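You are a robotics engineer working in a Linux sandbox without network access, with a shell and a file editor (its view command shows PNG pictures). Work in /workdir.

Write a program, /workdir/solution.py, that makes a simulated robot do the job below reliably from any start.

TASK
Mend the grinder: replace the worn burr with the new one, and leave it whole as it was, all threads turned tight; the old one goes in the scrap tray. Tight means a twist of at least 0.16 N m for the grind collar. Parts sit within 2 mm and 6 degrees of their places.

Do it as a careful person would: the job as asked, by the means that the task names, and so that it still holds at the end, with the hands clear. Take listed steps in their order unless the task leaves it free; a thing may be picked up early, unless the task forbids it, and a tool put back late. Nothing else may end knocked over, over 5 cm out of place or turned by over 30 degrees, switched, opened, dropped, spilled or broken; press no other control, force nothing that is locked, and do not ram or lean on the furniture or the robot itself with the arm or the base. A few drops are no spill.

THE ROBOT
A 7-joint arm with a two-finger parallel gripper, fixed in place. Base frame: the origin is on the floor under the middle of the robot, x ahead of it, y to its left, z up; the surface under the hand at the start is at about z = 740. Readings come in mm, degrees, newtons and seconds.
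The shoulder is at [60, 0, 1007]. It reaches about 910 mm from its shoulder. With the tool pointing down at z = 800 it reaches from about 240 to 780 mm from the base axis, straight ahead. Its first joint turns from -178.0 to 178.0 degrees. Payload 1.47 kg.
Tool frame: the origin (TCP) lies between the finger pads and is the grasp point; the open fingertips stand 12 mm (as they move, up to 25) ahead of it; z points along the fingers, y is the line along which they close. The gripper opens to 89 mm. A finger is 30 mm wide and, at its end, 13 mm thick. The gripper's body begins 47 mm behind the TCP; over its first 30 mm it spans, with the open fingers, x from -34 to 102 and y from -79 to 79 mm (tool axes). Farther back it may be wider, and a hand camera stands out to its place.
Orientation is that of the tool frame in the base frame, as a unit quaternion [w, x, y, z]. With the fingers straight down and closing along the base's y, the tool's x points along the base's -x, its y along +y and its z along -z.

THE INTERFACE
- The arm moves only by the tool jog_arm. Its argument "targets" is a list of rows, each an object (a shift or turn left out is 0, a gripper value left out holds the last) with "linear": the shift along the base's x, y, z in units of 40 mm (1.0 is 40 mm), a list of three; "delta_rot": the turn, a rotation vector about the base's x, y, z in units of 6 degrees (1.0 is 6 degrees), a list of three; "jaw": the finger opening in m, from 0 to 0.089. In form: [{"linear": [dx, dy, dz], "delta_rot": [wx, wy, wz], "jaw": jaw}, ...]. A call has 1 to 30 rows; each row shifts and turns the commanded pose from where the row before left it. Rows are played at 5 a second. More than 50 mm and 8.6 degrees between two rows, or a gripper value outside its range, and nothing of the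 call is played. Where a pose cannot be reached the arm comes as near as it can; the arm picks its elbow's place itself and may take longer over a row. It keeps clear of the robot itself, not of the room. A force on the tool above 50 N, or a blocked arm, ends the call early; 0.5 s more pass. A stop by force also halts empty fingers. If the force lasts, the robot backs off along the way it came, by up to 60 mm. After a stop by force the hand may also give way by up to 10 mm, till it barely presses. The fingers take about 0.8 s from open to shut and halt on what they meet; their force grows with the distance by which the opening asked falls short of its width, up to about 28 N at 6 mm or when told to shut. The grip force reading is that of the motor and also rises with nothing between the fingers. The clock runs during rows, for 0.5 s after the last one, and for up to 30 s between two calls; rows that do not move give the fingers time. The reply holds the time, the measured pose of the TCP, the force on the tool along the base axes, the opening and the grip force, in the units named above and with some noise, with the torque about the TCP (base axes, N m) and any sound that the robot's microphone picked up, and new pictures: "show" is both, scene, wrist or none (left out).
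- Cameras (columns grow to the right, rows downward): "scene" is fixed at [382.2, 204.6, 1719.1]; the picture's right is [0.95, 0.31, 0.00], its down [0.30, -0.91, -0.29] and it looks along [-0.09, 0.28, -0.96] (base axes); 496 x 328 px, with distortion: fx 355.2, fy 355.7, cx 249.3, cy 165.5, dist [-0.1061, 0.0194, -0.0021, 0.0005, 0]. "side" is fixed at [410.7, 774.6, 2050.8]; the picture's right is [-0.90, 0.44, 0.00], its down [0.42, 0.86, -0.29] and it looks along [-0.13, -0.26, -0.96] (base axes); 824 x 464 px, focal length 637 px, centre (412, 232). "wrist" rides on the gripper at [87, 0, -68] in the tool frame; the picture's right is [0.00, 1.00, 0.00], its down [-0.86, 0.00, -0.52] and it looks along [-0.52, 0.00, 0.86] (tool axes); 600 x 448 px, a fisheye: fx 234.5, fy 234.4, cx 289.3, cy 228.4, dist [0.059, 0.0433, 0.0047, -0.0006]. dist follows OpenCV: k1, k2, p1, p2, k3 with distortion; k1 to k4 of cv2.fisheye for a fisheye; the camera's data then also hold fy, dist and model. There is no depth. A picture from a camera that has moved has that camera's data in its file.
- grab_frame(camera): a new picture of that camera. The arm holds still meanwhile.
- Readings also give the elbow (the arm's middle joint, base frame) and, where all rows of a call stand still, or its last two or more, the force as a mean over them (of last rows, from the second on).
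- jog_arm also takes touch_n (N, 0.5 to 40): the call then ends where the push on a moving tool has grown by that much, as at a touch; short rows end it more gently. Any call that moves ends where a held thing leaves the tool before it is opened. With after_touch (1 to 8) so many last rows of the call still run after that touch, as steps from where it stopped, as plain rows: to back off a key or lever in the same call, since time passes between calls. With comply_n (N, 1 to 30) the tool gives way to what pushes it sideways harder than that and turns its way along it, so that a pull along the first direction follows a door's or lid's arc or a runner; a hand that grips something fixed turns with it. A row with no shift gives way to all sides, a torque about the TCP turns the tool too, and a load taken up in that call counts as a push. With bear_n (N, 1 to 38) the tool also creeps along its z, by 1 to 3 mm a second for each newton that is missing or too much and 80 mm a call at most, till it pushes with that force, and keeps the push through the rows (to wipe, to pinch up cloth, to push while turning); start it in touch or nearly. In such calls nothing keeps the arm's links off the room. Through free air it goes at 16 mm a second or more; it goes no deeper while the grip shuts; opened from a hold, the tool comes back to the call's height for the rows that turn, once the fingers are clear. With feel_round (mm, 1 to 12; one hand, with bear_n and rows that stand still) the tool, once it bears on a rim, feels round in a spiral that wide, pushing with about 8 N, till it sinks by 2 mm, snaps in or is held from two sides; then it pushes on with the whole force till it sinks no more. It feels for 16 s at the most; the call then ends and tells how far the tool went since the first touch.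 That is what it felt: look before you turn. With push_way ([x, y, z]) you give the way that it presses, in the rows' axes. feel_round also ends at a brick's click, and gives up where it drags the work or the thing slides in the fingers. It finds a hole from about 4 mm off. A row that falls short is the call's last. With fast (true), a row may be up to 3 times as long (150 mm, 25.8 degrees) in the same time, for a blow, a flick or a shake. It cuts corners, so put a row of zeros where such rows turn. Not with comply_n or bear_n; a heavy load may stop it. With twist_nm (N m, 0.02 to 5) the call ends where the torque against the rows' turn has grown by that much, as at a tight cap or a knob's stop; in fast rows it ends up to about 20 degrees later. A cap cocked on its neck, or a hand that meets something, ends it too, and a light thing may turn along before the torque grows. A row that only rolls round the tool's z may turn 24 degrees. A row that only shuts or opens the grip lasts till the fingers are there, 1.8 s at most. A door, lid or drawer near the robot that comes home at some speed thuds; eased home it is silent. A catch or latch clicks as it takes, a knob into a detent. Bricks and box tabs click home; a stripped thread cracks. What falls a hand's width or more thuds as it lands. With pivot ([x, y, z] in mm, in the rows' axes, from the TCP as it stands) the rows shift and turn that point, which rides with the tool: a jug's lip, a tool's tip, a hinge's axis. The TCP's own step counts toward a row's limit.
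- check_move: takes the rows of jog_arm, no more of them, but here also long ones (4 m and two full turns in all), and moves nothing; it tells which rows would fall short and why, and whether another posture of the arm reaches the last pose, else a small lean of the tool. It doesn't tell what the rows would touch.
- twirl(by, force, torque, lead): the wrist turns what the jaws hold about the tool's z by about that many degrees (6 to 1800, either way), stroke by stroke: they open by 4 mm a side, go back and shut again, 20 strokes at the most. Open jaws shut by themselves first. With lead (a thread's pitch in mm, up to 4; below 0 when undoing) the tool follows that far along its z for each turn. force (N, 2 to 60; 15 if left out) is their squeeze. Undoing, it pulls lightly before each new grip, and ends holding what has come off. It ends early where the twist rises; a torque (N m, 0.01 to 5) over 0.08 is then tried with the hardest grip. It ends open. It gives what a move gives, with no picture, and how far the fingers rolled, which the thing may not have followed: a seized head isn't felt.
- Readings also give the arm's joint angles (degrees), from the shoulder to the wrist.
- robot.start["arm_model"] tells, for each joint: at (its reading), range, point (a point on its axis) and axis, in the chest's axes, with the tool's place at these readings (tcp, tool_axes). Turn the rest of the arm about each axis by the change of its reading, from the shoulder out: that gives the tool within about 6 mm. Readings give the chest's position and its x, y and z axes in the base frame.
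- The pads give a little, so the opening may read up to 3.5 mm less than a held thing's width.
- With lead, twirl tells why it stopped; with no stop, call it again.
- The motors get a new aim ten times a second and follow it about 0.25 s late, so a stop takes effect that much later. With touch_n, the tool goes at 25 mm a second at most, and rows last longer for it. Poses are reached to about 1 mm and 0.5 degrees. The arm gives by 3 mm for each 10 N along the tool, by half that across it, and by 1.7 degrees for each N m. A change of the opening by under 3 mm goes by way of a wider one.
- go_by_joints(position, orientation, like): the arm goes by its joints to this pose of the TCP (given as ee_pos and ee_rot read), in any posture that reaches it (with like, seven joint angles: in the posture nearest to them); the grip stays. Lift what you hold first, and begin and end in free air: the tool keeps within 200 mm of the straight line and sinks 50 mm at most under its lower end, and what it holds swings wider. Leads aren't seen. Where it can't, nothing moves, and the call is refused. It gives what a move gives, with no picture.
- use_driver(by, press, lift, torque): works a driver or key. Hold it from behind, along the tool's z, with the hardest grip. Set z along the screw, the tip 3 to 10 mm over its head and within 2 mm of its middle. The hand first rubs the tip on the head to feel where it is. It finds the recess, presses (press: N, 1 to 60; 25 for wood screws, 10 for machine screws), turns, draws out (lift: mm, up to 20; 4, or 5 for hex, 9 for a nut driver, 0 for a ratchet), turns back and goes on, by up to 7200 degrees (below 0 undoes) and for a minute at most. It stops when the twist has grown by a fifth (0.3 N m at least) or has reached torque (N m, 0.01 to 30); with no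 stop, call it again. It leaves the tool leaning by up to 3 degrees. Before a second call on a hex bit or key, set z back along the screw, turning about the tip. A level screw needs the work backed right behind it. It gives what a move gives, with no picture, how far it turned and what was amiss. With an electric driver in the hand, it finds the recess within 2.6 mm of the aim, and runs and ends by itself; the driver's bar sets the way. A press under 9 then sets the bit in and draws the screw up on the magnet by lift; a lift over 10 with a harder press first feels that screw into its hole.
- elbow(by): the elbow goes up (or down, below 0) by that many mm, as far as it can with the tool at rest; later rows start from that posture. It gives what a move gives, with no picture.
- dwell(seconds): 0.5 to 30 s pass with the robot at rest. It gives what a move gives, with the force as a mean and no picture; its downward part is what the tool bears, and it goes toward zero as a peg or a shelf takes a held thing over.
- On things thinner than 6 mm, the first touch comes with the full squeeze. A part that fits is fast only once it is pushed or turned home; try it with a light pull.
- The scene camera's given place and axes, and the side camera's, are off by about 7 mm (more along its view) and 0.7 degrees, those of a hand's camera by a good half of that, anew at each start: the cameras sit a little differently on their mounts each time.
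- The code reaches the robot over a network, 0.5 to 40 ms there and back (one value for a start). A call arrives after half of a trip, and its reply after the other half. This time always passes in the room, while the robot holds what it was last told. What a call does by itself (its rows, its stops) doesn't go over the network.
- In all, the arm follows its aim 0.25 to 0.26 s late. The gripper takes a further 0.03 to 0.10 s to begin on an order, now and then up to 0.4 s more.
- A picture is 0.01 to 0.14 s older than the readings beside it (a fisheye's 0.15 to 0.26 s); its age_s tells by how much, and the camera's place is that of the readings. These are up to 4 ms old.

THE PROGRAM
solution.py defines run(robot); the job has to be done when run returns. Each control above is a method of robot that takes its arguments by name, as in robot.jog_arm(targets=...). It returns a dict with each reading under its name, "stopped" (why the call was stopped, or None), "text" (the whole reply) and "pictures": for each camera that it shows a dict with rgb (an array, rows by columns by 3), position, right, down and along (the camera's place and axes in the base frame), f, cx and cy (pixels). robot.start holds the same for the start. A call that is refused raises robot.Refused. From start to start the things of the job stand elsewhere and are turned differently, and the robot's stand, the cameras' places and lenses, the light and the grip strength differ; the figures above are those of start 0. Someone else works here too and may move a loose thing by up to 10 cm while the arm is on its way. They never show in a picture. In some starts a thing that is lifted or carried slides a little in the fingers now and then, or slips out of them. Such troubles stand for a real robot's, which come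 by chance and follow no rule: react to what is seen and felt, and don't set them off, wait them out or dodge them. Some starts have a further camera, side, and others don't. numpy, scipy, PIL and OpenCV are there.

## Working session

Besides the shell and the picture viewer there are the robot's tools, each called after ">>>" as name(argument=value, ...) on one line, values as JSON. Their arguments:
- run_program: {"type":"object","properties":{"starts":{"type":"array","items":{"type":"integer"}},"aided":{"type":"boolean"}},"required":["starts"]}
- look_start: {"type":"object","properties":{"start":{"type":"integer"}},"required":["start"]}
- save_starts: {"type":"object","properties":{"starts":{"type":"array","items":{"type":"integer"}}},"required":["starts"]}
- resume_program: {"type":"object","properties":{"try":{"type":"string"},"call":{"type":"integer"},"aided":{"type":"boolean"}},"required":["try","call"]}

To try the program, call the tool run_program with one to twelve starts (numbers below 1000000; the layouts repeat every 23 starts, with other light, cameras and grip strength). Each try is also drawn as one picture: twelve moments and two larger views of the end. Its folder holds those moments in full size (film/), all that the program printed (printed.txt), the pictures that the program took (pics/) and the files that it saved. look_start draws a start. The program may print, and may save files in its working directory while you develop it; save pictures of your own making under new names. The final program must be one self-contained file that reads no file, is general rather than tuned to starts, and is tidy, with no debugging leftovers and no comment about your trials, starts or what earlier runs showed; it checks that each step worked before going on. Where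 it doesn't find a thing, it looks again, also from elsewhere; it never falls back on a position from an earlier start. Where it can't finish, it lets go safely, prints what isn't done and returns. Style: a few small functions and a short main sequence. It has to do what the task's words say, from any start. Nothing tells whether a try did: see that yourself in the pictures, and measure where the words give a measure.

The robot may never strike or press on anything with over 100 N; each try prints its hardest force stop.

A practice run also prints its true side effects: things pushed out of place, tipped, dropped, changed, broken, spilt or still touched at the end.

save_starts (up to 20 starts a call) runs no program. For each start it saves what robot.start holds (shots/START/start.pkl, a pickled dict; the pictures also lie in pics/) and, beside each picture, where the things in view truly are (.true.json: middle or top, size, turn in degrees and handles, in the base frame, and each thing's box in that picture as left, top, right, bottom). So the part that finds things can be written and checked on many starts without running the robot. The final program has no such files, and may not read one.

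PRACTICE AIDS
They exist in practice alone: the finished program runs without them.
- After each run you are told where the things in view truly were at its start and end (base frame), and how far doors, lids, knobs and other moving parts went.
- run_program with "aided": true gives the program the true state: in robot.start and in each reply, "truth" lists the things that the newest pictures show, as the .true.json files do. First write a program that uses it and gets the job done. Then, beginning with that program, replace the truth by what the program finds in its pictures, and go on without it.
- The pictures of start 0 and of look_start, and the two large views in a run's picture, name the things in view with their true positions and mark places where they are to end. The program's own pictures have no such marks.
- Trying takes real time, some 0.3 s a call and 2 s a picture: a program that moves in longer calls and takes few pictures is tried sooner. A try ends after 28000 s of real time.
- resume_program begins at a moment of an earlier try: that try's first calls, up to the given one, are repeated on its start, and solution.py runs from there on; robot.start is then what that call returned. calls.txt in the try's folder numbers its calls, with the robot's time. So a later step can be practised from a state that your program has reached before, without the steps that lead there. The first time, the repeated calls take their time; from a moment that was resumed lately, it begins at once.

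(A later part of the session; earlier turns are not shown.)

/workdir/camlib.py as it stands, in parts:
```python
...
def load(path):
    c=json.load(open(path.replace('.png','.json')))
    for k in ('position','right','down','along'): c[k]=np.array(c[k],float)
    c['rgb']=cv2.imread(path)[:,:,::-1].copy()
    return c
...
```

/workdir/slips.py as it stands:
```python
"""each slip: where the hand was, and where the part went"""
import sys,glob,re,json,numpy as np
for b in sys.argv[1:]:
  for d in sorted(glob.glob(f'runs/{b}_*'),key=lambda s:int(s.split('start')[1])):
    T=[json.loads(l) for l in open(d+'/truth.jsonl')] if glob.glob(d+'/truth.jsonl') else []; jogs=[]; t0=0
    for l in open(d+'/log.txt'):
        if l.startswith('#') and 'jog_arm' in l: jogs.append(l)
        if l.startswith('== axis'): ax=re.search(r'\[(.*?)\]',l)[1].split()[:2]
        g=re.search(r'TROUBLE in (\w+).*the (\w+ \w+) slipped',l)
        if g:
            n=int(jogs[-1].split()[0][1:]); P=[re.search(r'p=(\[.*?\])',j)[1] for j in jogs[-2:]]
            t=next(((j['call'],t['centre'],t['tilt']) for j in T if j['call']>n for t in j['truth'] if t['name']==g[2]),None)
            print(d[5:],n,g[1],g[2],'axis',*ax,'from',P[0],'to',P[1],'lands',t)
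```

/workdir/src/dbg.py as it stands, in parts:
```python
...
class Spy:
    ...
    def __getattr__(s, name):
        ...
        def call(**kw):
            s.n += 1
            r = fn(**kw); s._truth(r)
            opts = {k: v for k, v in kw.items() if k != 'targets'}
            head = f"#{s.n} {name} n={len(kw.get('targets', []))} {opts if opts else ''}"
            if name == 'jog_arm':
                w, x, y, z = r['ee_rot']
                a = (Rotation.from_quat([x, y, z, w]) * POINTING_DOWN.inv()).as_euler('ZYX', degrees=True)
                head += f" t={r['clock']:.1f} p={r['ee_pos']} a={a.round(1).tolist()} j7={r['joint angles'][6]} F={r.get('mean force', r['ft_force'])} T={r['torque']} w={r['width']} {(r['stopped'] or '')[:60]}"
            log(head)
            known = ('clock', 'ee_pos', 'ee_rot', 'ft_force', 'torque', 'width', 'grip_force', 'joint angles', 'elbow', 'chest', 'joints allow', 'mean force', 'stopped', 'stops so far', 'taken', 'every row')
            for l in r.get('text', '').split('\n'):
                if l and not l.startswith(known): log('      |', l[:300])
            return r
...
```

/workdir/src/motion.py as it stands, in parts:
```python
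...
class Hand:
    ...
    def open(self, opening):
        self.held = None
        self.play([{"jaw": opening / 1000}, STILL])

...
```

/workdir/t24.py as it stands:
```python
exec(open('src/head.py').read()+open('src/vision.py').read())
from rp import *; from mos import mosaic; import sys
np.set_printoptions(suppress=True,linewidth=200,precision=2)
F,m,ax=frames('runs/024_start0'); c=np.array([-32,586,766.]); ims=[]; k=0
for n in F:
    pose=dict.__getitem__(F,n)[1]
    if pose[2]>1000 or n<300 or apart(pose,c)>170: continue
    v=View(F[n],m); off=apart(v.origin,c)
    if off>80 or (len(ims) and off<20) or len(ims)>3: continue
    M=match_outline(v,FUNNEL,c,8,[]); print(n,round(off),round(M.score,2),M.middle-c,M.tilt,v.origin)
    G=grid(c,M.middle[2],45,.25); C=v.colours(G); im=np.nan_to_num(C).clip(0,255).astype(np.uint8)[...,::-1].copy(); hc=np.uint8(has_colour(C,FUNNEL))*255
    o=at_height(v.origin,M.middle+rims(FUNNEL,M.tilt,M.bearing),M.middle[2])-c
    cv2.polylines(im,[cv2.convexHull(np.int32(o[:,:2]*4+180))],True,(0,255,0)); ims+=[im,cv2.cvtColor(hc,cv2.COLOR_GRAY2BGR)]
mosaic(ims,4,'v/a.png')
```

>>> run_program(starts=[1,12,16,29,36,48,49,51,53,54,57,66], aided=true)

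```text
start 1: the program ran to its end; ended at 554 s after 484 calls; force stops 0; side effects: none; picture: runs/025_start1/film.png
truly, at the start (base frame, mm): new burr middle [303.0, 312.0, 752.0], turned 171.0 degrees; bean funnel middle [120.0, 480.0, 873.0], turned 0.0 degrees; grind collar middle [120.0, 480.0, 837.0], turned 0.0 degrees; worn burr middle [120.0, 480.0, 828.0], turned 0.0 degrees; scrap tray top [295.0, 556.0, 744.0], turned -104.0 degrees; scrap tray middle [295.0, 556.0, 754.0], turned -104.0 degrees
truly, at the end (base frame, mm): new burr middle [120.0, 481.0, 828.0], turned 180.0 degrees; bean funnel middle [120.0, 480.0, 873.0], turned 0.0 degrees; grind collar middle [120.0, 480.0, 838.0], turned 6.0 degrees; worn burr middle [295.0, 557.0, 756.0], turned -64.0 degrees; scrap tray top [295.0, 556.0, 744.0], turned -104.0 degrees; scrap tray middle [295.0, 556.0, 754.0], turned -104.0 degrees; grinder leaflet middle [88.0, 824.0, 873.0], turned 4.0 degrees
The grinder is mended.

start 12: the program ran to its end; ended at 591 s after 546 calls; force stops 0; side effects: none; picture: runs/025_start12/film.png
truly, at the start (base frame, mm): new burr middle [303.0, 376.0, 752.0], turned 118.0 degrees; bean funnel middle [170.0, 480.0, 873.0], turned 0.0 degrees; grind collar middle [170.0, 480.0, 837.0], turned 0.0 degrees; worn burr middle [170.0, 480.0, 828.0], turned 0.0 degrees; scrap tray top [368.0, 534.0, 744.0], turned -5.0 degrees
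truly, at the end (base frame, mm): new burr middle [171.0, 480.0, 828.0], turned -180.0 degrees; burr retainer middle [170.0, 480.0, 838.0], turned 0.0 degrees; bean funnel middle [170.0, 480.0, 873.0], turned 8.0 degrees; grind collar middle [170.0, 480.0, 838.0], turned 0.0 degrees; worn burr middle [368.0, 535.0, 756.0], turned -17.0 degrees; scrap tray top [368.0, 534.0, 744.0], turned -5.0 degrees; scrap tray middle [368.0, 534.0, 754.0], turned -5.0 degrees; grinder leaflet middle [164.0, 805.0, 873.0], turned -1.0 degrees
The grinder is mended.

start 16: the program ran to its end; ended at 535 s after 468 calls; force stops 0; side effects: none; picture: runs/025_start16/film.png
truly, at the start (base frame, mm): new burr middle [250.0, 311.0, 752.0], turned 53.0 degrees; bean funnel middle [170.0, 430.0, 873.0], turned 0.0 degrees; grind collar middle [170.0, 430.0, 837.0], turned 0.0 degrees; worn burr middle [170.0, 430.0, 828.0], turned 0.0 degrees; scrap tray top [337.0, 510.0, 744.0], turned -18.0 degrees; grinder leaflet middle [79.0, 736.0, 873.0], turned 3.0 degrees
truly, at the end (base frame, mm): new burr middle [170.0, 430.0, 828.0], turned 179.0 degrees; burr retainer middle [170.0, 430.0, 838.0], turned 9.0 degrees; bean funnel middle [169.0, 431.0, 873.0], turned 0.0 degrees; grind collar middle [170.0, 430.0, 838.0], turned 1.0 degrees; worn burr middle [338.0, 509.0, 756.0], turned -14.0 degrees; scrap tray top [337.0, 510.0, 744.0], turned -18.0 degrees; scrap tray middle [337.0, 510.0, 754.0], turned -18.0 degrees; grinder leaflet middle [79.0, 736.0, 873.0], turned 3.0 degrees
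The grinder is mended.

start 29: the program ran to its end; ended at 1267 s after 1192 calls; force stops 0; side effects: none; picture: runs/025_start29/film.png
truly, at the start (base frame, mm): new burr middle [329.0, 382.0, 752.0], turned -171.0 degrees; bean funnel middle [270.0, 480.0, 873.0], turned 0.0 degrees; grind collar middle [270.0, 480.0, 837.0], turned 0.0 degrees; worn burr middle [270.0, 480.0, 828.0], turned 0.0 degrees; scrap tray top [488.0, 579.0, 744.0], turned 17.0 degrees
truly, at the end (base frame, mm): new burr middle [271.0, 480.0, 828.0], turned -2.0 degrees; burr retainer middle [271.0, 480.0, 838.0], turned 0.0 degrees; bean funnel middle [415.0, 444.0, 766.0], turned 14.0 degrees; grind collar middle [-32.0, 461.0, 759.0], turned -89.0 degrees; worn burr middle [488.0, 580.0, 756.0], turned 31.0 degrees; scrap tray top [488.0, 579.0, 744.0], turned 17.0 degrees; valve coil middle [-392.0, 369.0, 758.0], turned -14.0 degrees
Stopped, as the grind collar is not to be found. Not done: put on the grind collar, put on the bean funnel.

start 36: the program ran to its end; ended at 766 s after 875 calls; force stops 0; side effects: none; picture: runs/025_start36/film.png
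truly, at the start (base frame, mm): new burr middle [275.0, 521.0, 752.0], turned -167.0 degrees; bean funnel middle [220.0, 630.0, 873.0], turned 0.0 degrees; grind collar middle [220.0, 630.0, 837.0], turned 0.0 degrees; worn burr middle [220.0, 630.0, 828.0], turned 0.0 degrees; scrap tray top [403.0, 618.0, 744.0], turned 120.0 degrees
truly, at the end (base frame, mm): new burr middle [275.0, 521.0, 752.0], turned -167.0 degrees; burr retainer middle [218.0, 630.0, 838.0], turned 1.0 degrees; bean funnel middle [89.0, 649.0, 766.0], turned 92.0 degrees; grind collar middle [37.0, 821.0, 759.0], turned -17.0 degrees; worn burr middle [219.0, 630.0, 828.0], turned 1.0 degrees; scrap tray top [403.0, 618.0, 744.0], turned 120.0 degrees; valve coil middle [-372.0, 518.0, 758.0], turned 20.0 degrees; valve coil middle [-442.0, 519.0, 758.0], turned -14.0 degrees; grinder leaflet middle [310.0, 870.0, 873.0], turned -17.0 degrees
Stopped, as the place for the grind collar is out of reach. Not done: take off the grind collar, take off the burr retainer, scrap the worn burr, find the slots for the burr, put on the new burr, put on the burr retainer, put on the grind collar, put on the bean funnel.

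start 48: the program ran to its end; ended at 584 s after 501 calls; force stops 0; side effects: none; picture: runs/025_start48/film.png
truly, at the start (base frame, mm): new burr middle [183.0, 313.0, 752.0], turned 35.0 degrees; bean funnel middle [220.0, 430.0, 873.0], turned 0.0 degrees; grind collar middle [220.0, 430.0, 837.0], turned 0.0 degrees; worn burr middle [220.0, 430.0, 828.0], turned 0.0 degrees; scrap tray top [424.0, 437.0, 744.0], turned -23.0 degrees
truly, at the end (base frame, mm): new burr middle [220.0, 430.0, 828.0], turned -179.0 degrees; burr retainer middle [219.0, 430.0, 838.0], turned 1.0 degrees; bean funnel middle [221.0, 430.0, 873.0], turned 0.0 degrees; grind collar middle [220.0, 430.0, 838.0], turned 0.0 degrees; worn burr middle [424.0, 437.0, 756.0], turned -19.0 degrees; scrap tray top [424.0, 437.0, 744.0], turned -23.0 degrees; scrap tray middle [424.0, 437.0, 754.0], turned -23.0 degrees; grinder leaflet middle [191.0, 750.0, 873.0], turned -19.0 degrees
The grinder is mended.

start 49: the program ran to its end; ended at 545 s after 456 calls; force stops 0; side effects: none; picture: runs/025_start49/film.png
truly, at the start (base frame, mm): new burr middle [263.0, 431.0, 752.0], turned -94.0 degrees; bean funnel middle [120.0, 480.0, 873.0], turned 0.0 degrees; grind collar middle [120.0, 480.0, 837.0], turned 0.0 degrees; worn burr middle [120.0, 480.0, 828.0], turned 0.0 degrees; scrap tray top [286.0, 533.0, 744.0], turned 9.0 degrees; grinder leaflet middle [57.0, 780.0, 873.0], turned -13.0 degrees
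truly, at the end (base frame, mm): new burr middle [121.0, 481.0, 828.0], turned 0.0 degrees; burr retainer middle [120.0, 481.0, 838.0], turned -10.0 degrees; bean funnel middle [119.0, 480.0, 873.0], turned -1.0 degrees; grind collar middle [120.0, 480.0, 838.0], turned 0.0 degrees; worn burr middle [286.0, 532.0, 756.0], turned -16.0 degrees; scrap tray top [286.0, 533.0, 744.0], turned 9.0 degrees; scrap tray middle [286.0, 533.0, 754.0], turned 9.0 degrees; grinder leaflet middle [57.0, 780.0, 873.0], turned -13.0 degrees
The grinder is mended.

start 51: the program ran to its end; ended at 536 s after 467 calls; force stops 0; side effects: none; picture: runs/025_start51/film.png
truly, at the start (base frame, mm): new burr middle [383.0, 282.0, 752.0], turned -105.0 degrees; bean funnel middle [220.0, 430.0, 873.0], turned 0.0 degrees; grind collar middle [220.0, 430.0, 837.0], turned 0.0 degrees; worn burr middle [220.0, 430.0, 828.0], turned 0.0 degrees; scrap tray top [446.0, 475.0, 744.0], turned -29.0 degrees
truly, at the end (base frame, mm): new burr middle [220.0, 431.0, 828.0], turned 1.0 degrees; burr retainer middle [220.0, 431.0, 838.0], turned 1.0 degrees; bean funnel middle [220.0, 430.0, 873.0], turned 0.0 degrees; grind collar middle [220.0, 430.0, 838.0], turned 2.0 degrees; worn burr middle [447.0, 476.0, 756.0], turned -18.0 degrees; scrap tray top [446.0, 475.0, 744.0], turned -29.0 degrees; scrap tray middle [446.0, 475.0, 754.0], turned -29.0 degrees; grinder leaflet middle [276.0, 730.0, 873.0], turned 2.0 degrees
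The grinder is mended.

start 53: the program ran to its end; ended at 577 s after 492 calls; force stops 0; side effects: none; picture: runs/025_start53/film.png
truly, at the start (base frame, mm): new burr middle [553.0, 450.0, 752.0], turned 13.0 degrees; bean funnel middle [270.0, 430.0, 873.0], turned 0.0 degrees; grind collar middle [270.0, 430.0, 837.0], turned 0.0 degrees; worn burr middle [270.0, 430.0, 828.0], turned 0.0 degrees; scrap tray top [446.0, 313.0, 744.0], turned -65.0 degrees
truly, at the end (base frame, mm): new burr middle [270.0, 430.0, 828.0], turned -1.0 degrees; burr retainer middle [270.0, 429.0, 838.0], turned -1.0 degrees; bean funnel middle [270.0, 430.0, 873.0], turned 0.0 degrees; grind collar middle [270.0, 430.0, 838.0], turned 1.0 degrees; worn burr middle [447.0, 312.0, 756.0], turned -40.0 degrees; scrap tray top [446.0, 313.0, 744.0], turned -65.0 degrees; scrap tray middle [446.0, 313.0, 754.0], turned -65.0 degrees; grinder leaflet middle [183.0, 745.0, 873.0], turned -11.0 degrees
The grinder is mended.

start 54: the program ran to its end; ended at 1703 s after 1477 calls; force stops 0; side effects: scrap tray is still touched; burr worn was dropped, not set down; picture: runs/025_start54/film.png
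truly, at the start (base frame, mm): new burr middle [371.0, 290.0, 752.0], turned 36.0 degrees; bean funnel middle [220.0, 430.0, 873.0], turned 0.0 degrees; grind collar middle [220.0, 430.0, 837.0], turned 0.0 degrees; worn burr middle [220.0, 430.0, 828.0], turned 0.0 degrees; scrap tray top [436.0, 497.0, 744.0], turned 7.0 degrees
truly, at the end (base frame, mm): new burr middle [220.0, 431.0, 828.0], turned 0.0 degrees; bean funnel middle [220.0, 431.0, 873.0], turned 0.0 degrees; grind collar middle [220.0, 430.0, 838.0], turned -4.0 degrees; worn burr middle [132.0, 217.0, 756.0], turned -112.0 degrees; scrap tray top [133.0, 217.0, 744.0], turned 71.0 degrees; grinder leaflet middle [259.0, 699.0, 873.0], turned -7.0 degrees; scrap tray middle [133.0, 217.0, 754.0], turned 71.0 degrees
The grinder is mended.

start 57: the program ran to its end; ended at 553 s after 483 calls; force stops 0; side effects: none; picture: runs/025_start57/film.png
truly, at the start (base frame, mm): new burr middle [225.0, 383.0, 752.0], turned 51.0 degrees; bean funnel middle [120.0, 480.0, 873.0], turned 0.0 degrees; grind collar middle [120.0, 480.0, 837.0], turned 0.0 degrees; worn burr middle [120.0, 480.0, 828.0], turned 0.0 degrees; scrap tray top [295.0, 570.0, 744.0], turned 156.0 degrees; pump barrel middle [642.0, 530.0, 825.0], turned 0.0 degrees
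truly, at the end (base frame, mm): new burr middle [120.0, 480.0, 828.0], turned 0.0 degrees; burr retainer middle [120.0, 481.0, 838.0], turned -1.0 degrees; bean funnel middle [121.0, 480.0, 873.0], turned 0.0 degrees; grind collar middle [120.0, 480.0, 838.0], turned -2.0 degrees; worn burr middle [296.0, 570.0, 756.0], turned -15.0 degrees; scrap tray top [295.0, 570.0, 744.0], turned 156.0 degrees; scrap tray middle [295.0, 570.0, 754.0], turned 156.0 degrees; grinder leaflet middle [207.0, 808.0, 873.0], turned -3.0 degrees
The grinder is mended.

start 66: the program ran to its end; ended at 533 s after 456 calls; force stops 0; side effects: none; picture: runs/025_start66/film.png
truly, at the start (base frame, mm): new burr middle [209.0, 422.0, 752.0], turned -107.0 degrees; bean funnel middle [170.0, 530.0, 873.0], turned 0.0 degrees; grind collar middle [170.0, 530.0, 837.0], turned 0.0 degrees; worn burr middle [170.0, 530.0, 828.0], turned 0.0 degrees; scrap tray top [350.0, 469.0, 744.0], turned -84.0 degrees
truly, at the end (base frame, mm): new burr middle [171.0, 530.0, 828.0], turned 0.0 degrees; burr retainer middle [170.0, 531.0, 838.0], turned 0.0 degrees; bean funnel middle [170.0, 530.0, 873.0], turned 6.0 degrees; grind collar middle [170.0, 530.0, 838.0], turned 3.0 degrees; worn burr middle [350.0, 468.0, 756.0], turned -35.0 degrees; scrap tray top [350.0, 469.0, 744.0], turned -84.0 degrees; scrap tray middle [350.0, 469.0, 754.0], turned -84.0 degrees; grinder leaflet middle [246.0, 889.0, 873.0], turned 4.0 degrees
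The grinder is mended.
```

```bash
cd /workdir; python3 rep.py 025 | cut -c1-200 | awk '{k=$0; gsub(/[0-9]+/,"",k); if (k!=p) print; p=k}'; python3 slips.py 025
```

```text
025_start1 calls 484 ax[ 0.2 -0.1  0. ] twist 0.28 blocked funnel 6.0@461 | OK
025_start12 calls 546 ax[0.1 0.1 0. ] nocross@188 sv188 twist 0.3 blocked funnel 6.3@515 blocked funnel 6.8@519 blocked funnel 7.4@528 | OK
025_start16 calls 468 ax[-0.2  0.1  0. ] twist 0.27 | OK
025_start29 calls 1192 ax[ 0.1 -0.2  0. ] 
     !!368 insert  : grind collar slipped out of fingers nocross@387 sv392 sv488 tumbled grind collar 0.47 [-31.8 461.1 768.3] 90 0 true [-32.0, 462.0, 769.0] 90@532 sv567 sv639 
     !!684 find_tumbled grind collar : grind collar is not to be found sv691 sv775 reach@813 
     !!813 find_tumbled grind collar : hand's way is blocked or out of reach sv821 sv889 
     !!933 find_tumbled grind collar : grind collar is not to be found sv940 sv1021 
     !!1189 find_tumbled grind collar : grind collar is not to be found | Stopped, as the grind collar is not to be found. Not done: p
025_start36 calls 875 ax[ 0.3 -0.   0. ] 
     !!132 put_down  : grind collar slipped out of fingers sv145 
     !!285 find grind collar : place for grind collar is out of reach sv297 sv373 tumbled grind collar 0.56 [182.1 727.9 768.3] 90 0 true [37.0, 821.0, 759.0] 0@416 
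     !!431 set_upright grind collar : place for grind collar is out of reach sv442 sv518 tumbled grind collar 0.54 [185.3 729.1 768.3] 90 0 true [37.0, 821.0, 759.0] 0@562 
     !!726 set_upright grind collar : place for grind collar is out of reach sv738 sv814 tumbled grind collar 0.54 [182.  727.6 768.3] 90 0 true [37.0, 821.0, 759.0] 0@857 
     !!872 set_upright grind collar : place for grind collar is out of reach | Stopped, as the place for the grind collar is out of reach. 
025_start48 calls 501 ax[-0. -0.  0.] nocross@97 sv97 twist 0.27 | OK
025_start49 calls 456 ax[0.3 0.  0. ] twist 0.27 blocked funnel 6.8@429 blocked funnel 6.5@433 | OK
025_start51 calls 467 ax[0.1 0.1 0. ] blocked burr 4.2@285 blocked burr 4.0@289 blocked burr 4.1@293 twist 0.35 | OK
025_start53 calls 492 ax[ 0.1 -0.1  0. ] nocross@193 sv193 twist 0.3 | OK
025_start54 calls 1477 ax[ 0.2 -0.1  0. ] nocross@167 sv167 
     !!261 put_down  : worn burr slipped out of fingers sv273 sv349 tumbled worn burr 0.77 [400.8 539.2 752. ] 180 0 true [402.0, 539.0, 766.0] 122@393 
     !!417 set_upright worn burr : something is under worn burr notbare@423 notbare@428 notbare@433 notbare@438 notbare@443 notbare@448 notbare@453 
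     !!456 free_place worn burr : hand's way is blocked or out of reach sv464 sv484 sv556 tumbled worn burr 0.84 [142.6 248.4 758.5] 90 100 true [141.0, 248.0, 763.0] 90@600 sv628 sv696 tumbled worn b
     !!1083 find worn burr : worn burr does not stand upright sv1094 sv1165 tumbled worn burr 0.85 [486.6 454.1 752. ] 180 0 true [486.0, 455.0, 752.0] 180@1212 twist 0.29 | OK
025_start57 calls 483 ax[ 0.2 -0.   0. ] blocked collar 3.8@376 twist 0.27 | OK
025_start66 calls 456 ax[0.1 0.1 0. ] blocked collar 4.3@349 twist 0.27 | OK
025_start29 368 insert grind collar axis 270.1 479.8 from [127.6, 513.9, 895.6] to [260.5, 499.4, 925.4] lands (377, [-32.0, 462.0, 769.0], 90)
025_start36 132 put_down grind collar axis 220.3 630. from [220.3, 629.9, 892.7] to [152.6, 644.7, 893.9] lands (141, [37.0, 821.0, 759.0], 0)
025_start54 261 put_down worn burr axis 220.2 429.9 from [384.3, 428.1, 886.9] to [423.9, 479.6, 887.5] lands (269, [402.0, 539.0, 766.0], 122)
```

```bash
cd /workdir; f=runs/025_start54/log.txt; grep -n -E "^>> (lift|put_down|release|tip_over|set_upright)|== tumbled|TROUBLE|heard|== tray|== found worn" $f | awk -F: '$1>300' | cut -c1-120 | head -50; n=$(grep -n "^>> put_down" $f | tail -1 | cut -d: -f1); sed -n "$n,$((n+12))p" $f | cut -c1-190
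```

```text
306:== tray [435.9 497.1 768. ] False
320:== found worn burr [220.8 429.7 840. ] err (array([-0.2, -0.3,  0. ]), 'yaw', 0.0, 'tilt', 0, 'call', 250) facing 0.
321:>> lift worn burr 
332:== tray [436.2 497.4 768. ] False
333:>> put_down  worn burr
336:!! TROUBLE in put_down  : the worn burr slipped out of the fingers
338:>> release  worn burr
349:== tray [429.9 512.8 768. ] True
464:>> set_upright worn burr 
523:== tumbled worn burr 0.77 [400.8 539.2 752. ] 180 0 true [402.0, 539.0, 766.0] 122
538:>> lift worn burr 
552:!! TROUBLE in set_upright worn burr : something is under the worn burr
601:!! TROUBLE in free_place worn burr : the hand's way is blocked or out of reach
602:>> release  worn burr
630:== tray [150.2 247.4 768. ] True
740:>> set_upright worn burr 
798:== tumbled worn burr 0.84 [142.6 248.4 758.5] 90 100 true [141.0, 248.0, 763.0] 90
813:>> lift worn burr 
931:>> set_upright worn burr 
994:== tumbled worn burr 0.79 [469.7 448.9 758.5] 90 70 true [470.0, 450.0, 759.0] 90
1002:>> lift worn burr 
1013:>> tip_over worn burr 
1184:>> set_upright worn burr 
1264:== tumbled worn burr 0.84 [473.6 454.6 752. ] 180 0 true [474.0, 453.0, 752.0] 180
1276:>> lift worn burr 
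1297:>> tip_over worn burr 
1313:>> tip_over worn burr 
1499:>> set_upright worn burr 
1580:== tumbled worn burr 0.80 [485.6 455.7 758.5] 90 160 true [485.0, 456.0, 759.0] 90
1592:>> lift worn burr 
1617:>> tip_over worn burr 
1641:!! TROUBLE in find worn burr : the worn burr does not stand upright
1657:== tray [143.5 231.  768. ] False
1811:>> set_upright worn burr 
1891:== tumbled worn burr 0.85 [486.6 454.1 752. ] 180 0 true [486.0, 455.0, 752.0] 180
1903:>> lift worn burr 
1922:>> tip_over worn burr 
1937:>> tip_over worn burr 
1979:== found worn burr [485.8 454.7 764. ] err (array([-0.2, -0.3,  0. ]), 'yaw', -160.0, 'tilt', 0, 'call', 1256) faci
1980:>> lift worn burr 
1998:== tray [138.1 228.1 768. ] False
1999:>> put_down  worn burr
2009:>> release  worn burr
2023:== tray [138.  227.1 768. ] True
2055:>> lift new burr 
2079:>> release  new burr
2130:>> lift burr retainer 
2168:>> release  burr retainer
2219:>> lift grind collar 
2247:>> release  grind collar
>> put_down  worn burr
#1266 check_move n=2 
#1267 jog_arm n=12  t=1437.8 p=[137.7, 226.9, 887.2] a=[-20.0, 0.1, -0.1] j7=-78.6 F=[-0.2, -0.5, -1.8] T=[0.02, 0.02, -0.01] w=37.8 
      | hardest press of base, trunk or arm so far: 43 N
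#1268 jog_arm n=3  t=1438.9 p=[137.0, 227.6, 818.6] a=[-20.1, 0.1, -0.1] j7=-78.6 F=[0.4, -0.1, -1.5] T=[0.03, -0.02, 0.02] w=37.8 
      | hardest press of base, trunk or arm so far: 43 N
#1269 jog_arm n=5 {'touch_n': 4} t=1440.4 p=[137.9, 226.9, 794.2] a=[-19.6, 0.1, -0.1] j7=-79.3 F=[-0.1, 0.0, -1.4] T=[-0.02, -0.01, 0.03] w=37.8 
      | hardest press of base, trunk or arm so far: 43 N
#1270 jog_arm n=7 {'touch_n': 3} t=1442.2 p=[137.9, 227.4, 782.1] a=[-19.6, 0.1, -0.1] j7=-79.4 F=[-0.3, -0.4, 0.2] T=[0.01, 0.03, 0.01] w=37.8 stopped in row 6: the force on the tool change
      | hardest press of base, trunk or arm so far: 43 N
>> release  worn burr
#1271 jog_arm n=2  t=1443.3 p=[137.9, 227.4, 782.1] a=[-19.6, 0.1, -0.1] j7=-79.4 F=[-0.32, 0.11, 0.22] T=[-0.02, 0.04, -0.01] w=46.2 
      | hardest press of base, trunk or arm so far: 43 N
```

View /workdir/runs/025_start54/film.png

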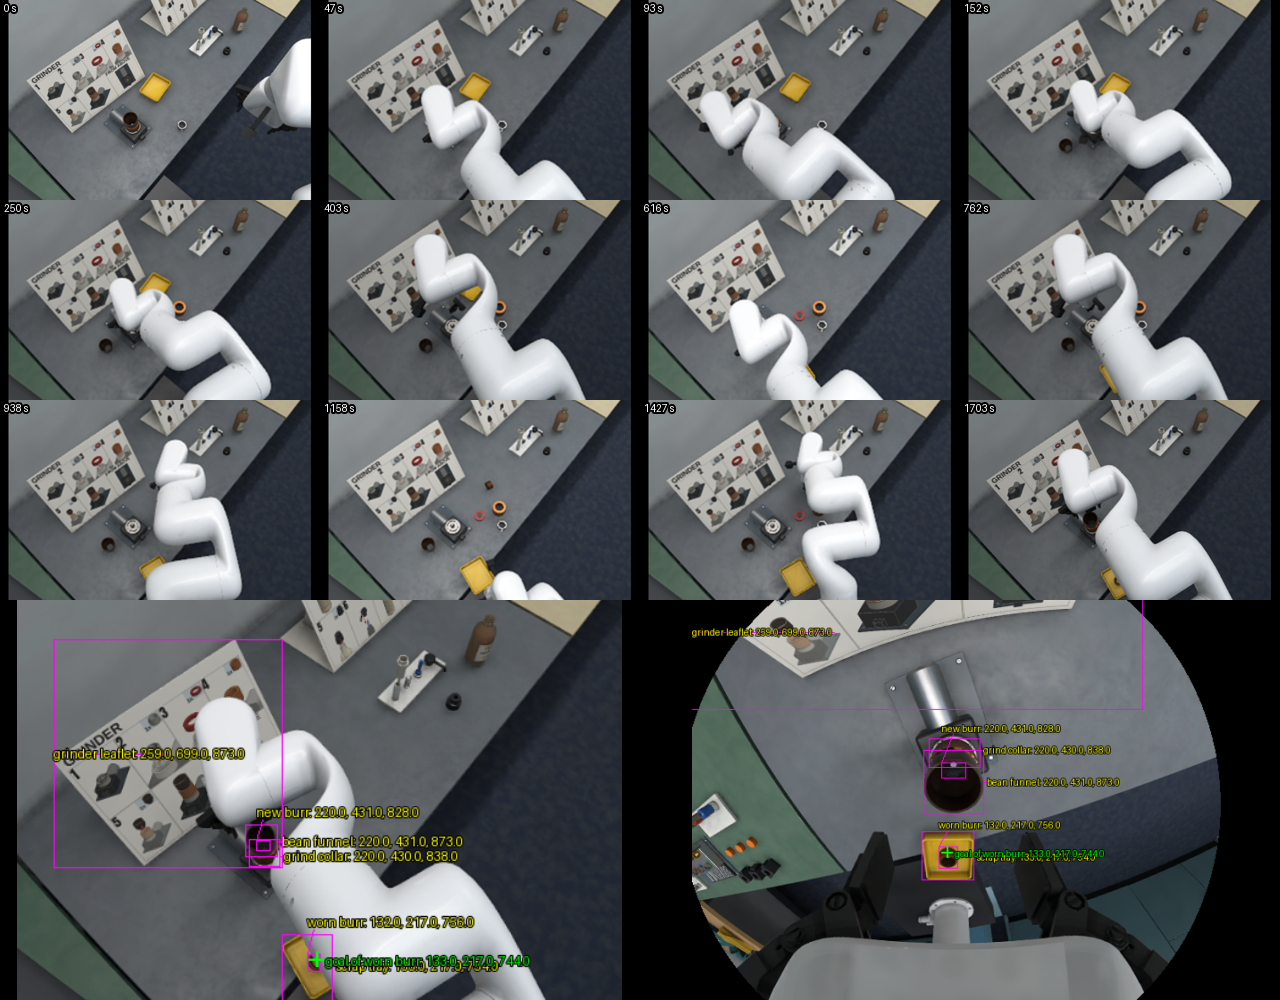

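```bash
cd /workdir; f=runs/025_start54/log.txt; n=$(grep -n "hardest press" $f | head -1 | cut -d: -f1); sed -n "$((n-2)),$((n))p" $f | cut -c1-230; grep "hardest press" $f | uniq; echo; sed -n '538,552p;1297,1330p' $f | grep -v "hardest press" | cut -c1-165 | sed -E 's/jog_arm //; s/ t=[0-9.]+//'; sed -i "s/'stops so far'/'stops so far', 'hardest press of base, trunk or arm so far: 0 '/" src/dbg.py; grep -l "hardest press" runs/02*/log.txt
```

```text
#767 jog_arm n=12 {'touch_n': 3} t=827.8 p=[464.2, 457.1, 771.4] a=[154.8, 65.2, -3.4] j7=108.7 F=[1.1, -0.4, -2.0] T=[0.02, 0.03, -0.01] w=37.1 
      | the wrist leant on something, up to 41 N
      | hardest press of base, trunk or arm so far: 41 N
      | hardest press of base, trunk or arm so far: 41 N
      | hardest press of base, trunk or arm so far: 43 N

>> lift worn burr 
#405 n=9 {'touch_n': 6} p=[400.4, 538.2, 771.4] a=[-179.8, -0.2, 0.2] j7=65.5 F=[0.0, 0.2, -0.4] T=[-0.01, 0.02, 0.02] w=56.3 
#406 n=1  p=[401.2, 538.2, 769.9] a=[179.8, 0.1, -0.1] j7=66.1 F=[0.0, 0.0, 0.4] T=[0.03, 0.01, 0.01] w=56.2 
#407 n=1  p=[400.7, 538.6, 769.5] a=[179.9, 0.0, 0.0] j7=65.9 F=[-0.7, -0.5, 0.1] T=[0.03, -0.03, 0.03] w=56.2 
#408 n=1  p=[400.7, 538.6, 769.5] a=[179.9, 0.0, 0.0] j7=65.9 F=[0.4, -0.3, -0.3] T=[0.01, 0.02, 0.02] w=56.2 
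#409 n=1  p=[400.0, 539.5, 769.8] a=[179.9, 0.0, 0.0] j7=66.0 F=[-0.1, -0.1, -0.2] T=[-0.01, 0.0, 0.0] w=56.4 
#410 n=1  p=[400.0, 539.4, 769.7] a=[179.9, 0.0, 0.0] j7=66.0 F=[0.5, -0.2, 0.3] T=[0.0, -0.02, 0.0] w=56.1 
#411 n=1  p=[400.9, 538.5, 770.6] a=[179.9, 0.0, 0.0] j7=65.9 F=[0.5, 0.4, -0.3] T=[0.01, -0.03, -0.02] w=56.4 
#412 n=3  p=[400.9, 538.9, 770.9] a=[179.9, -0.0, -0.3] j7=65.9 F=[0.72, 0.4, 2.37] T=[0.11, -0.03, -0.04] w=40.0 
#413 n=6 {'touch_n': 15} p=[400.1, 538.6, 795.7] a=[179.9, -0.0, -0.1] j7=65.5 F=[-0.1, -0.6, -2.4] T=[0.03, 0.04, 0.0] w=40.0 
#414 n=4  p=[399.7, 538.2, 885.3] a=[-180.0, -0.1, 0.0] j7=64.1 F=[-0.2, -0.1, -2.8] T=[0.04, 0.05, 0.02] w=40.0 
#415 n=14  p=[-14.5, 519.4, 886.4] a=[-166.8, 0.0, -0.1] j7=93.0 F=[-0.2, 0.7, -2.1] T=[0.01, 0.03, 0.0] w=40.0 
#416 n=3  p=[-16.3, 520.7, 809.1] a=[-166.8, 0.9, 0.4] j7=98.2 F=[-1.3, -0.6, 6.2] T=[-0.36, -0.56, -0.09] w=40.0 
#417 n=5 {'touch_n': 4} p=[-15.9, 520.4, 806.7] a=[-166.9, 0.5, 0.1] j7=97.8 F=[-0.3, -0.3, -1.2] T=[0.01, 0.01, 0.02] w=40.0 stopped in row 3: the f
!! TROUBLE in set_upright worn burr : something is under the worn burr
>> tip_over worn burr 
#911 n=2  p=[473.5, 453.4, 770.2] a=[157.7, 0.1, 0.1] j7=51.8 F=[-0.07, -0.03, -0.03] T=[0.0, 0.0, 0.0] w=47.1 
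#912 n=5  p=[479.5, 452.7, 777.4] a=[158.0, -25.0, -0.4] j7=42.7 F=[-0.3, -0.3, -0.5] T=[-0.04, -0.01, -0.02] w=47.1 
#913 n=3 {'touch_n': 4} p=[479.9, 453.0, 768.9] a=[157.8, -25.2, 0.1] j7=42.8 F=[-0.2, 0.4, 0.0] T=[0.02, -0.03, -0.01] w=47.1 
#914 n=3  p=[479.9, 452.9, 769.1] a=[157.8, -25.2, -0.0] j7=42.8 F=[0.2, 0.08, 0.29] T=[0.03, 0.0, -0.02] w=37.2 
#915 n=4  p=[479.1, 452.4, 795.1] a=[157.8, -25.2, 0.1] j7=44.0 F=[0.0, -1.1, -1.2] T=[-0.01, 0.0, -0.01] w=37.2 
#916 n=16  p=[458.1, 462.5, 789.9] a=[157.6, 64.9, -0.2] j7=100.5 F=[-0.2, -0.7, -1.3] T=[-0.02, 0.02, 0.02] w=37.2 
#917 n=12 {'touch_n': 3} p=[460.8, 470.4, 772.7] a=[154.6, 65.0, -3.8] j7=102.9 F=[0.2, 0.3, -1.2] T=[0.01, 0.01, 0.03] w=37.2 
      | the wrist leant on something, up to 41 N
>> tip_over worn burr 
#918 n=2  p=[460.7, 472.1, 772.4] a=[154.8, 64.9, -3.9] j7=102.8 F=[0.07, -0.13, -0.12] T=[0.02, 0.01, -0.03] w=46.7 
      | the wrist leant on something, up to 43 N
#919 n=16  p=[483.8, 449.5, 775.8] a=[157.7, -25.0, -0.0] j7=44.1 F=[0.0, -0.9, -0.2] T=[0.01, 0.01, 0.03] w=46.7 
      | the wrist leant on something, up to 42 N
#920 n=3 {'touch_n': 4} p=[484.4, 449.7, 768.0] a=[157.7, -25.0, -0.0] j7=43.9 F=[-0.5, 0.0, -0.5] T=[-0.01, -0.02, -0.01] w=46.7 
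#921 n=3  p=[484.5, 449.9, 768.7] a=[157.7, -24.9, -0.2] j7=43.8 F=[-0.63, -0.42, 1.74] T=[0.01, 0.03, 0.01] w=37.1 
#922 n=4  p=[483.7, 449.8, 793.9] a=[157.7, -25.0, -0.0] j7=45.0 F=[-0.2, 0.8, -1.2] T=[0.02, -0.01, -0.03] w=37.1 
#923 n=15  p=[462.7, 458.6, 790.5] a=[157.3, 64.8, -0.2] j7=102.8 F=[-0.7, -0.4, -0.6] T=[0.05, 0.01, 0.02] w=37.1 
#924 n=12 {'touch_n': 3} p=[466.0, 464.7, 770.6] a=[154.6, 65.0, -3.3] j7=105.2 F=[0.5, 0.6, -1.4] T=[-0.01, 0.0, 0.03] w=37.1 
      | the wrist leant on something, up to 42 N
runs/025_start54/log.txt
```

```bash
cd /workdir; python3 - <<'E'
import pickle,numpy as np
np.set_printoptions(suppress=True,precision=0)
s=pickle.load(open('shots/0/start.pkl','rb')); m=s['arm_model']; print({k:v for k,v in m.items() if k!='joints'})
for j in m.get('joints',[]): print(j)
E
sed -e "s#runs/024_start0#runs/025_start29#; s#c=np.array(\[-32,586,766.\])#c=np.array([-32,461.5,766.])#; s/FUNNEL/COLLAR/g; s/n<300/n<370/; s/or (len(ims) and off<20) or len(ims)>3/or len(ims)>7 or n in range(400,500) or (len(ims)>3 and n<545)/; s/grid(c,M.middle\[2\],45,.25)/grid(c,M.middle[2],45,.5)/; s/o\[:,:2\]\*4+180/o[:,:2]*2+90/; s/mosaic(ims,4/mosaic(ims,8/" t24.py > t26.py; python3 t26.py
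```

```text
{'at': [81.02, 4.84, 0.48, 84.77, -0.04, 90.38, -98.47], 'range': [[-175.0, 175.0], [-116.0, 118.0], [-175.0, 175.0], [-3.0, 181.0], [-175.0, 175.0], [-95.0, 178.0], [-175.0, 175.0]], 'point': [[60.0, 0.0, 0.0], [60.0, 0.0, 0.0], [63.9, 24.4, 292.0], [71.6, 76.2, 287.5], [122.2, 414.4, 367.4], [122.2, 414.4, 367.4], [133.4, 489.5, 270.4]], 'axis': [[0.0, 0.0, 1.0], [-0.9877, 0.1561, 0.0], [0.0132, 0.0834, 0.9964], [-0.989, 0.1478, 0.0007], [0.1478, 0.989, 0.0068], [-0.989, 0.1478, -0.0001], [0.0001, 0.0001, -1.0]], 'slides': [False, False, False, False, False, False, False], 'tcp': [133.5, 489.6, 120.6], 'tool_axes': [[-1.0, 0.0005, -0.0001], [0.0005, 1.0, 0.0001], [0.0001, 0.0001, -1.0]]}
504 2 0.86 [ 0.95 -0.06  2.3 ] 90 [-32.53 459.91 992.01]
508 72 0.46 [-0.09 -4.53  2.3 ] 90 [-34.6  389.34 990.51]
567 4 0.94 [ 0.   -0.99 -6.5 ] 180 [-32.55 457.93 967.24]
583 6 0.94 [ 0.01  0.   -6.5 ] 180 [-38.22 460.57 967.87]
```

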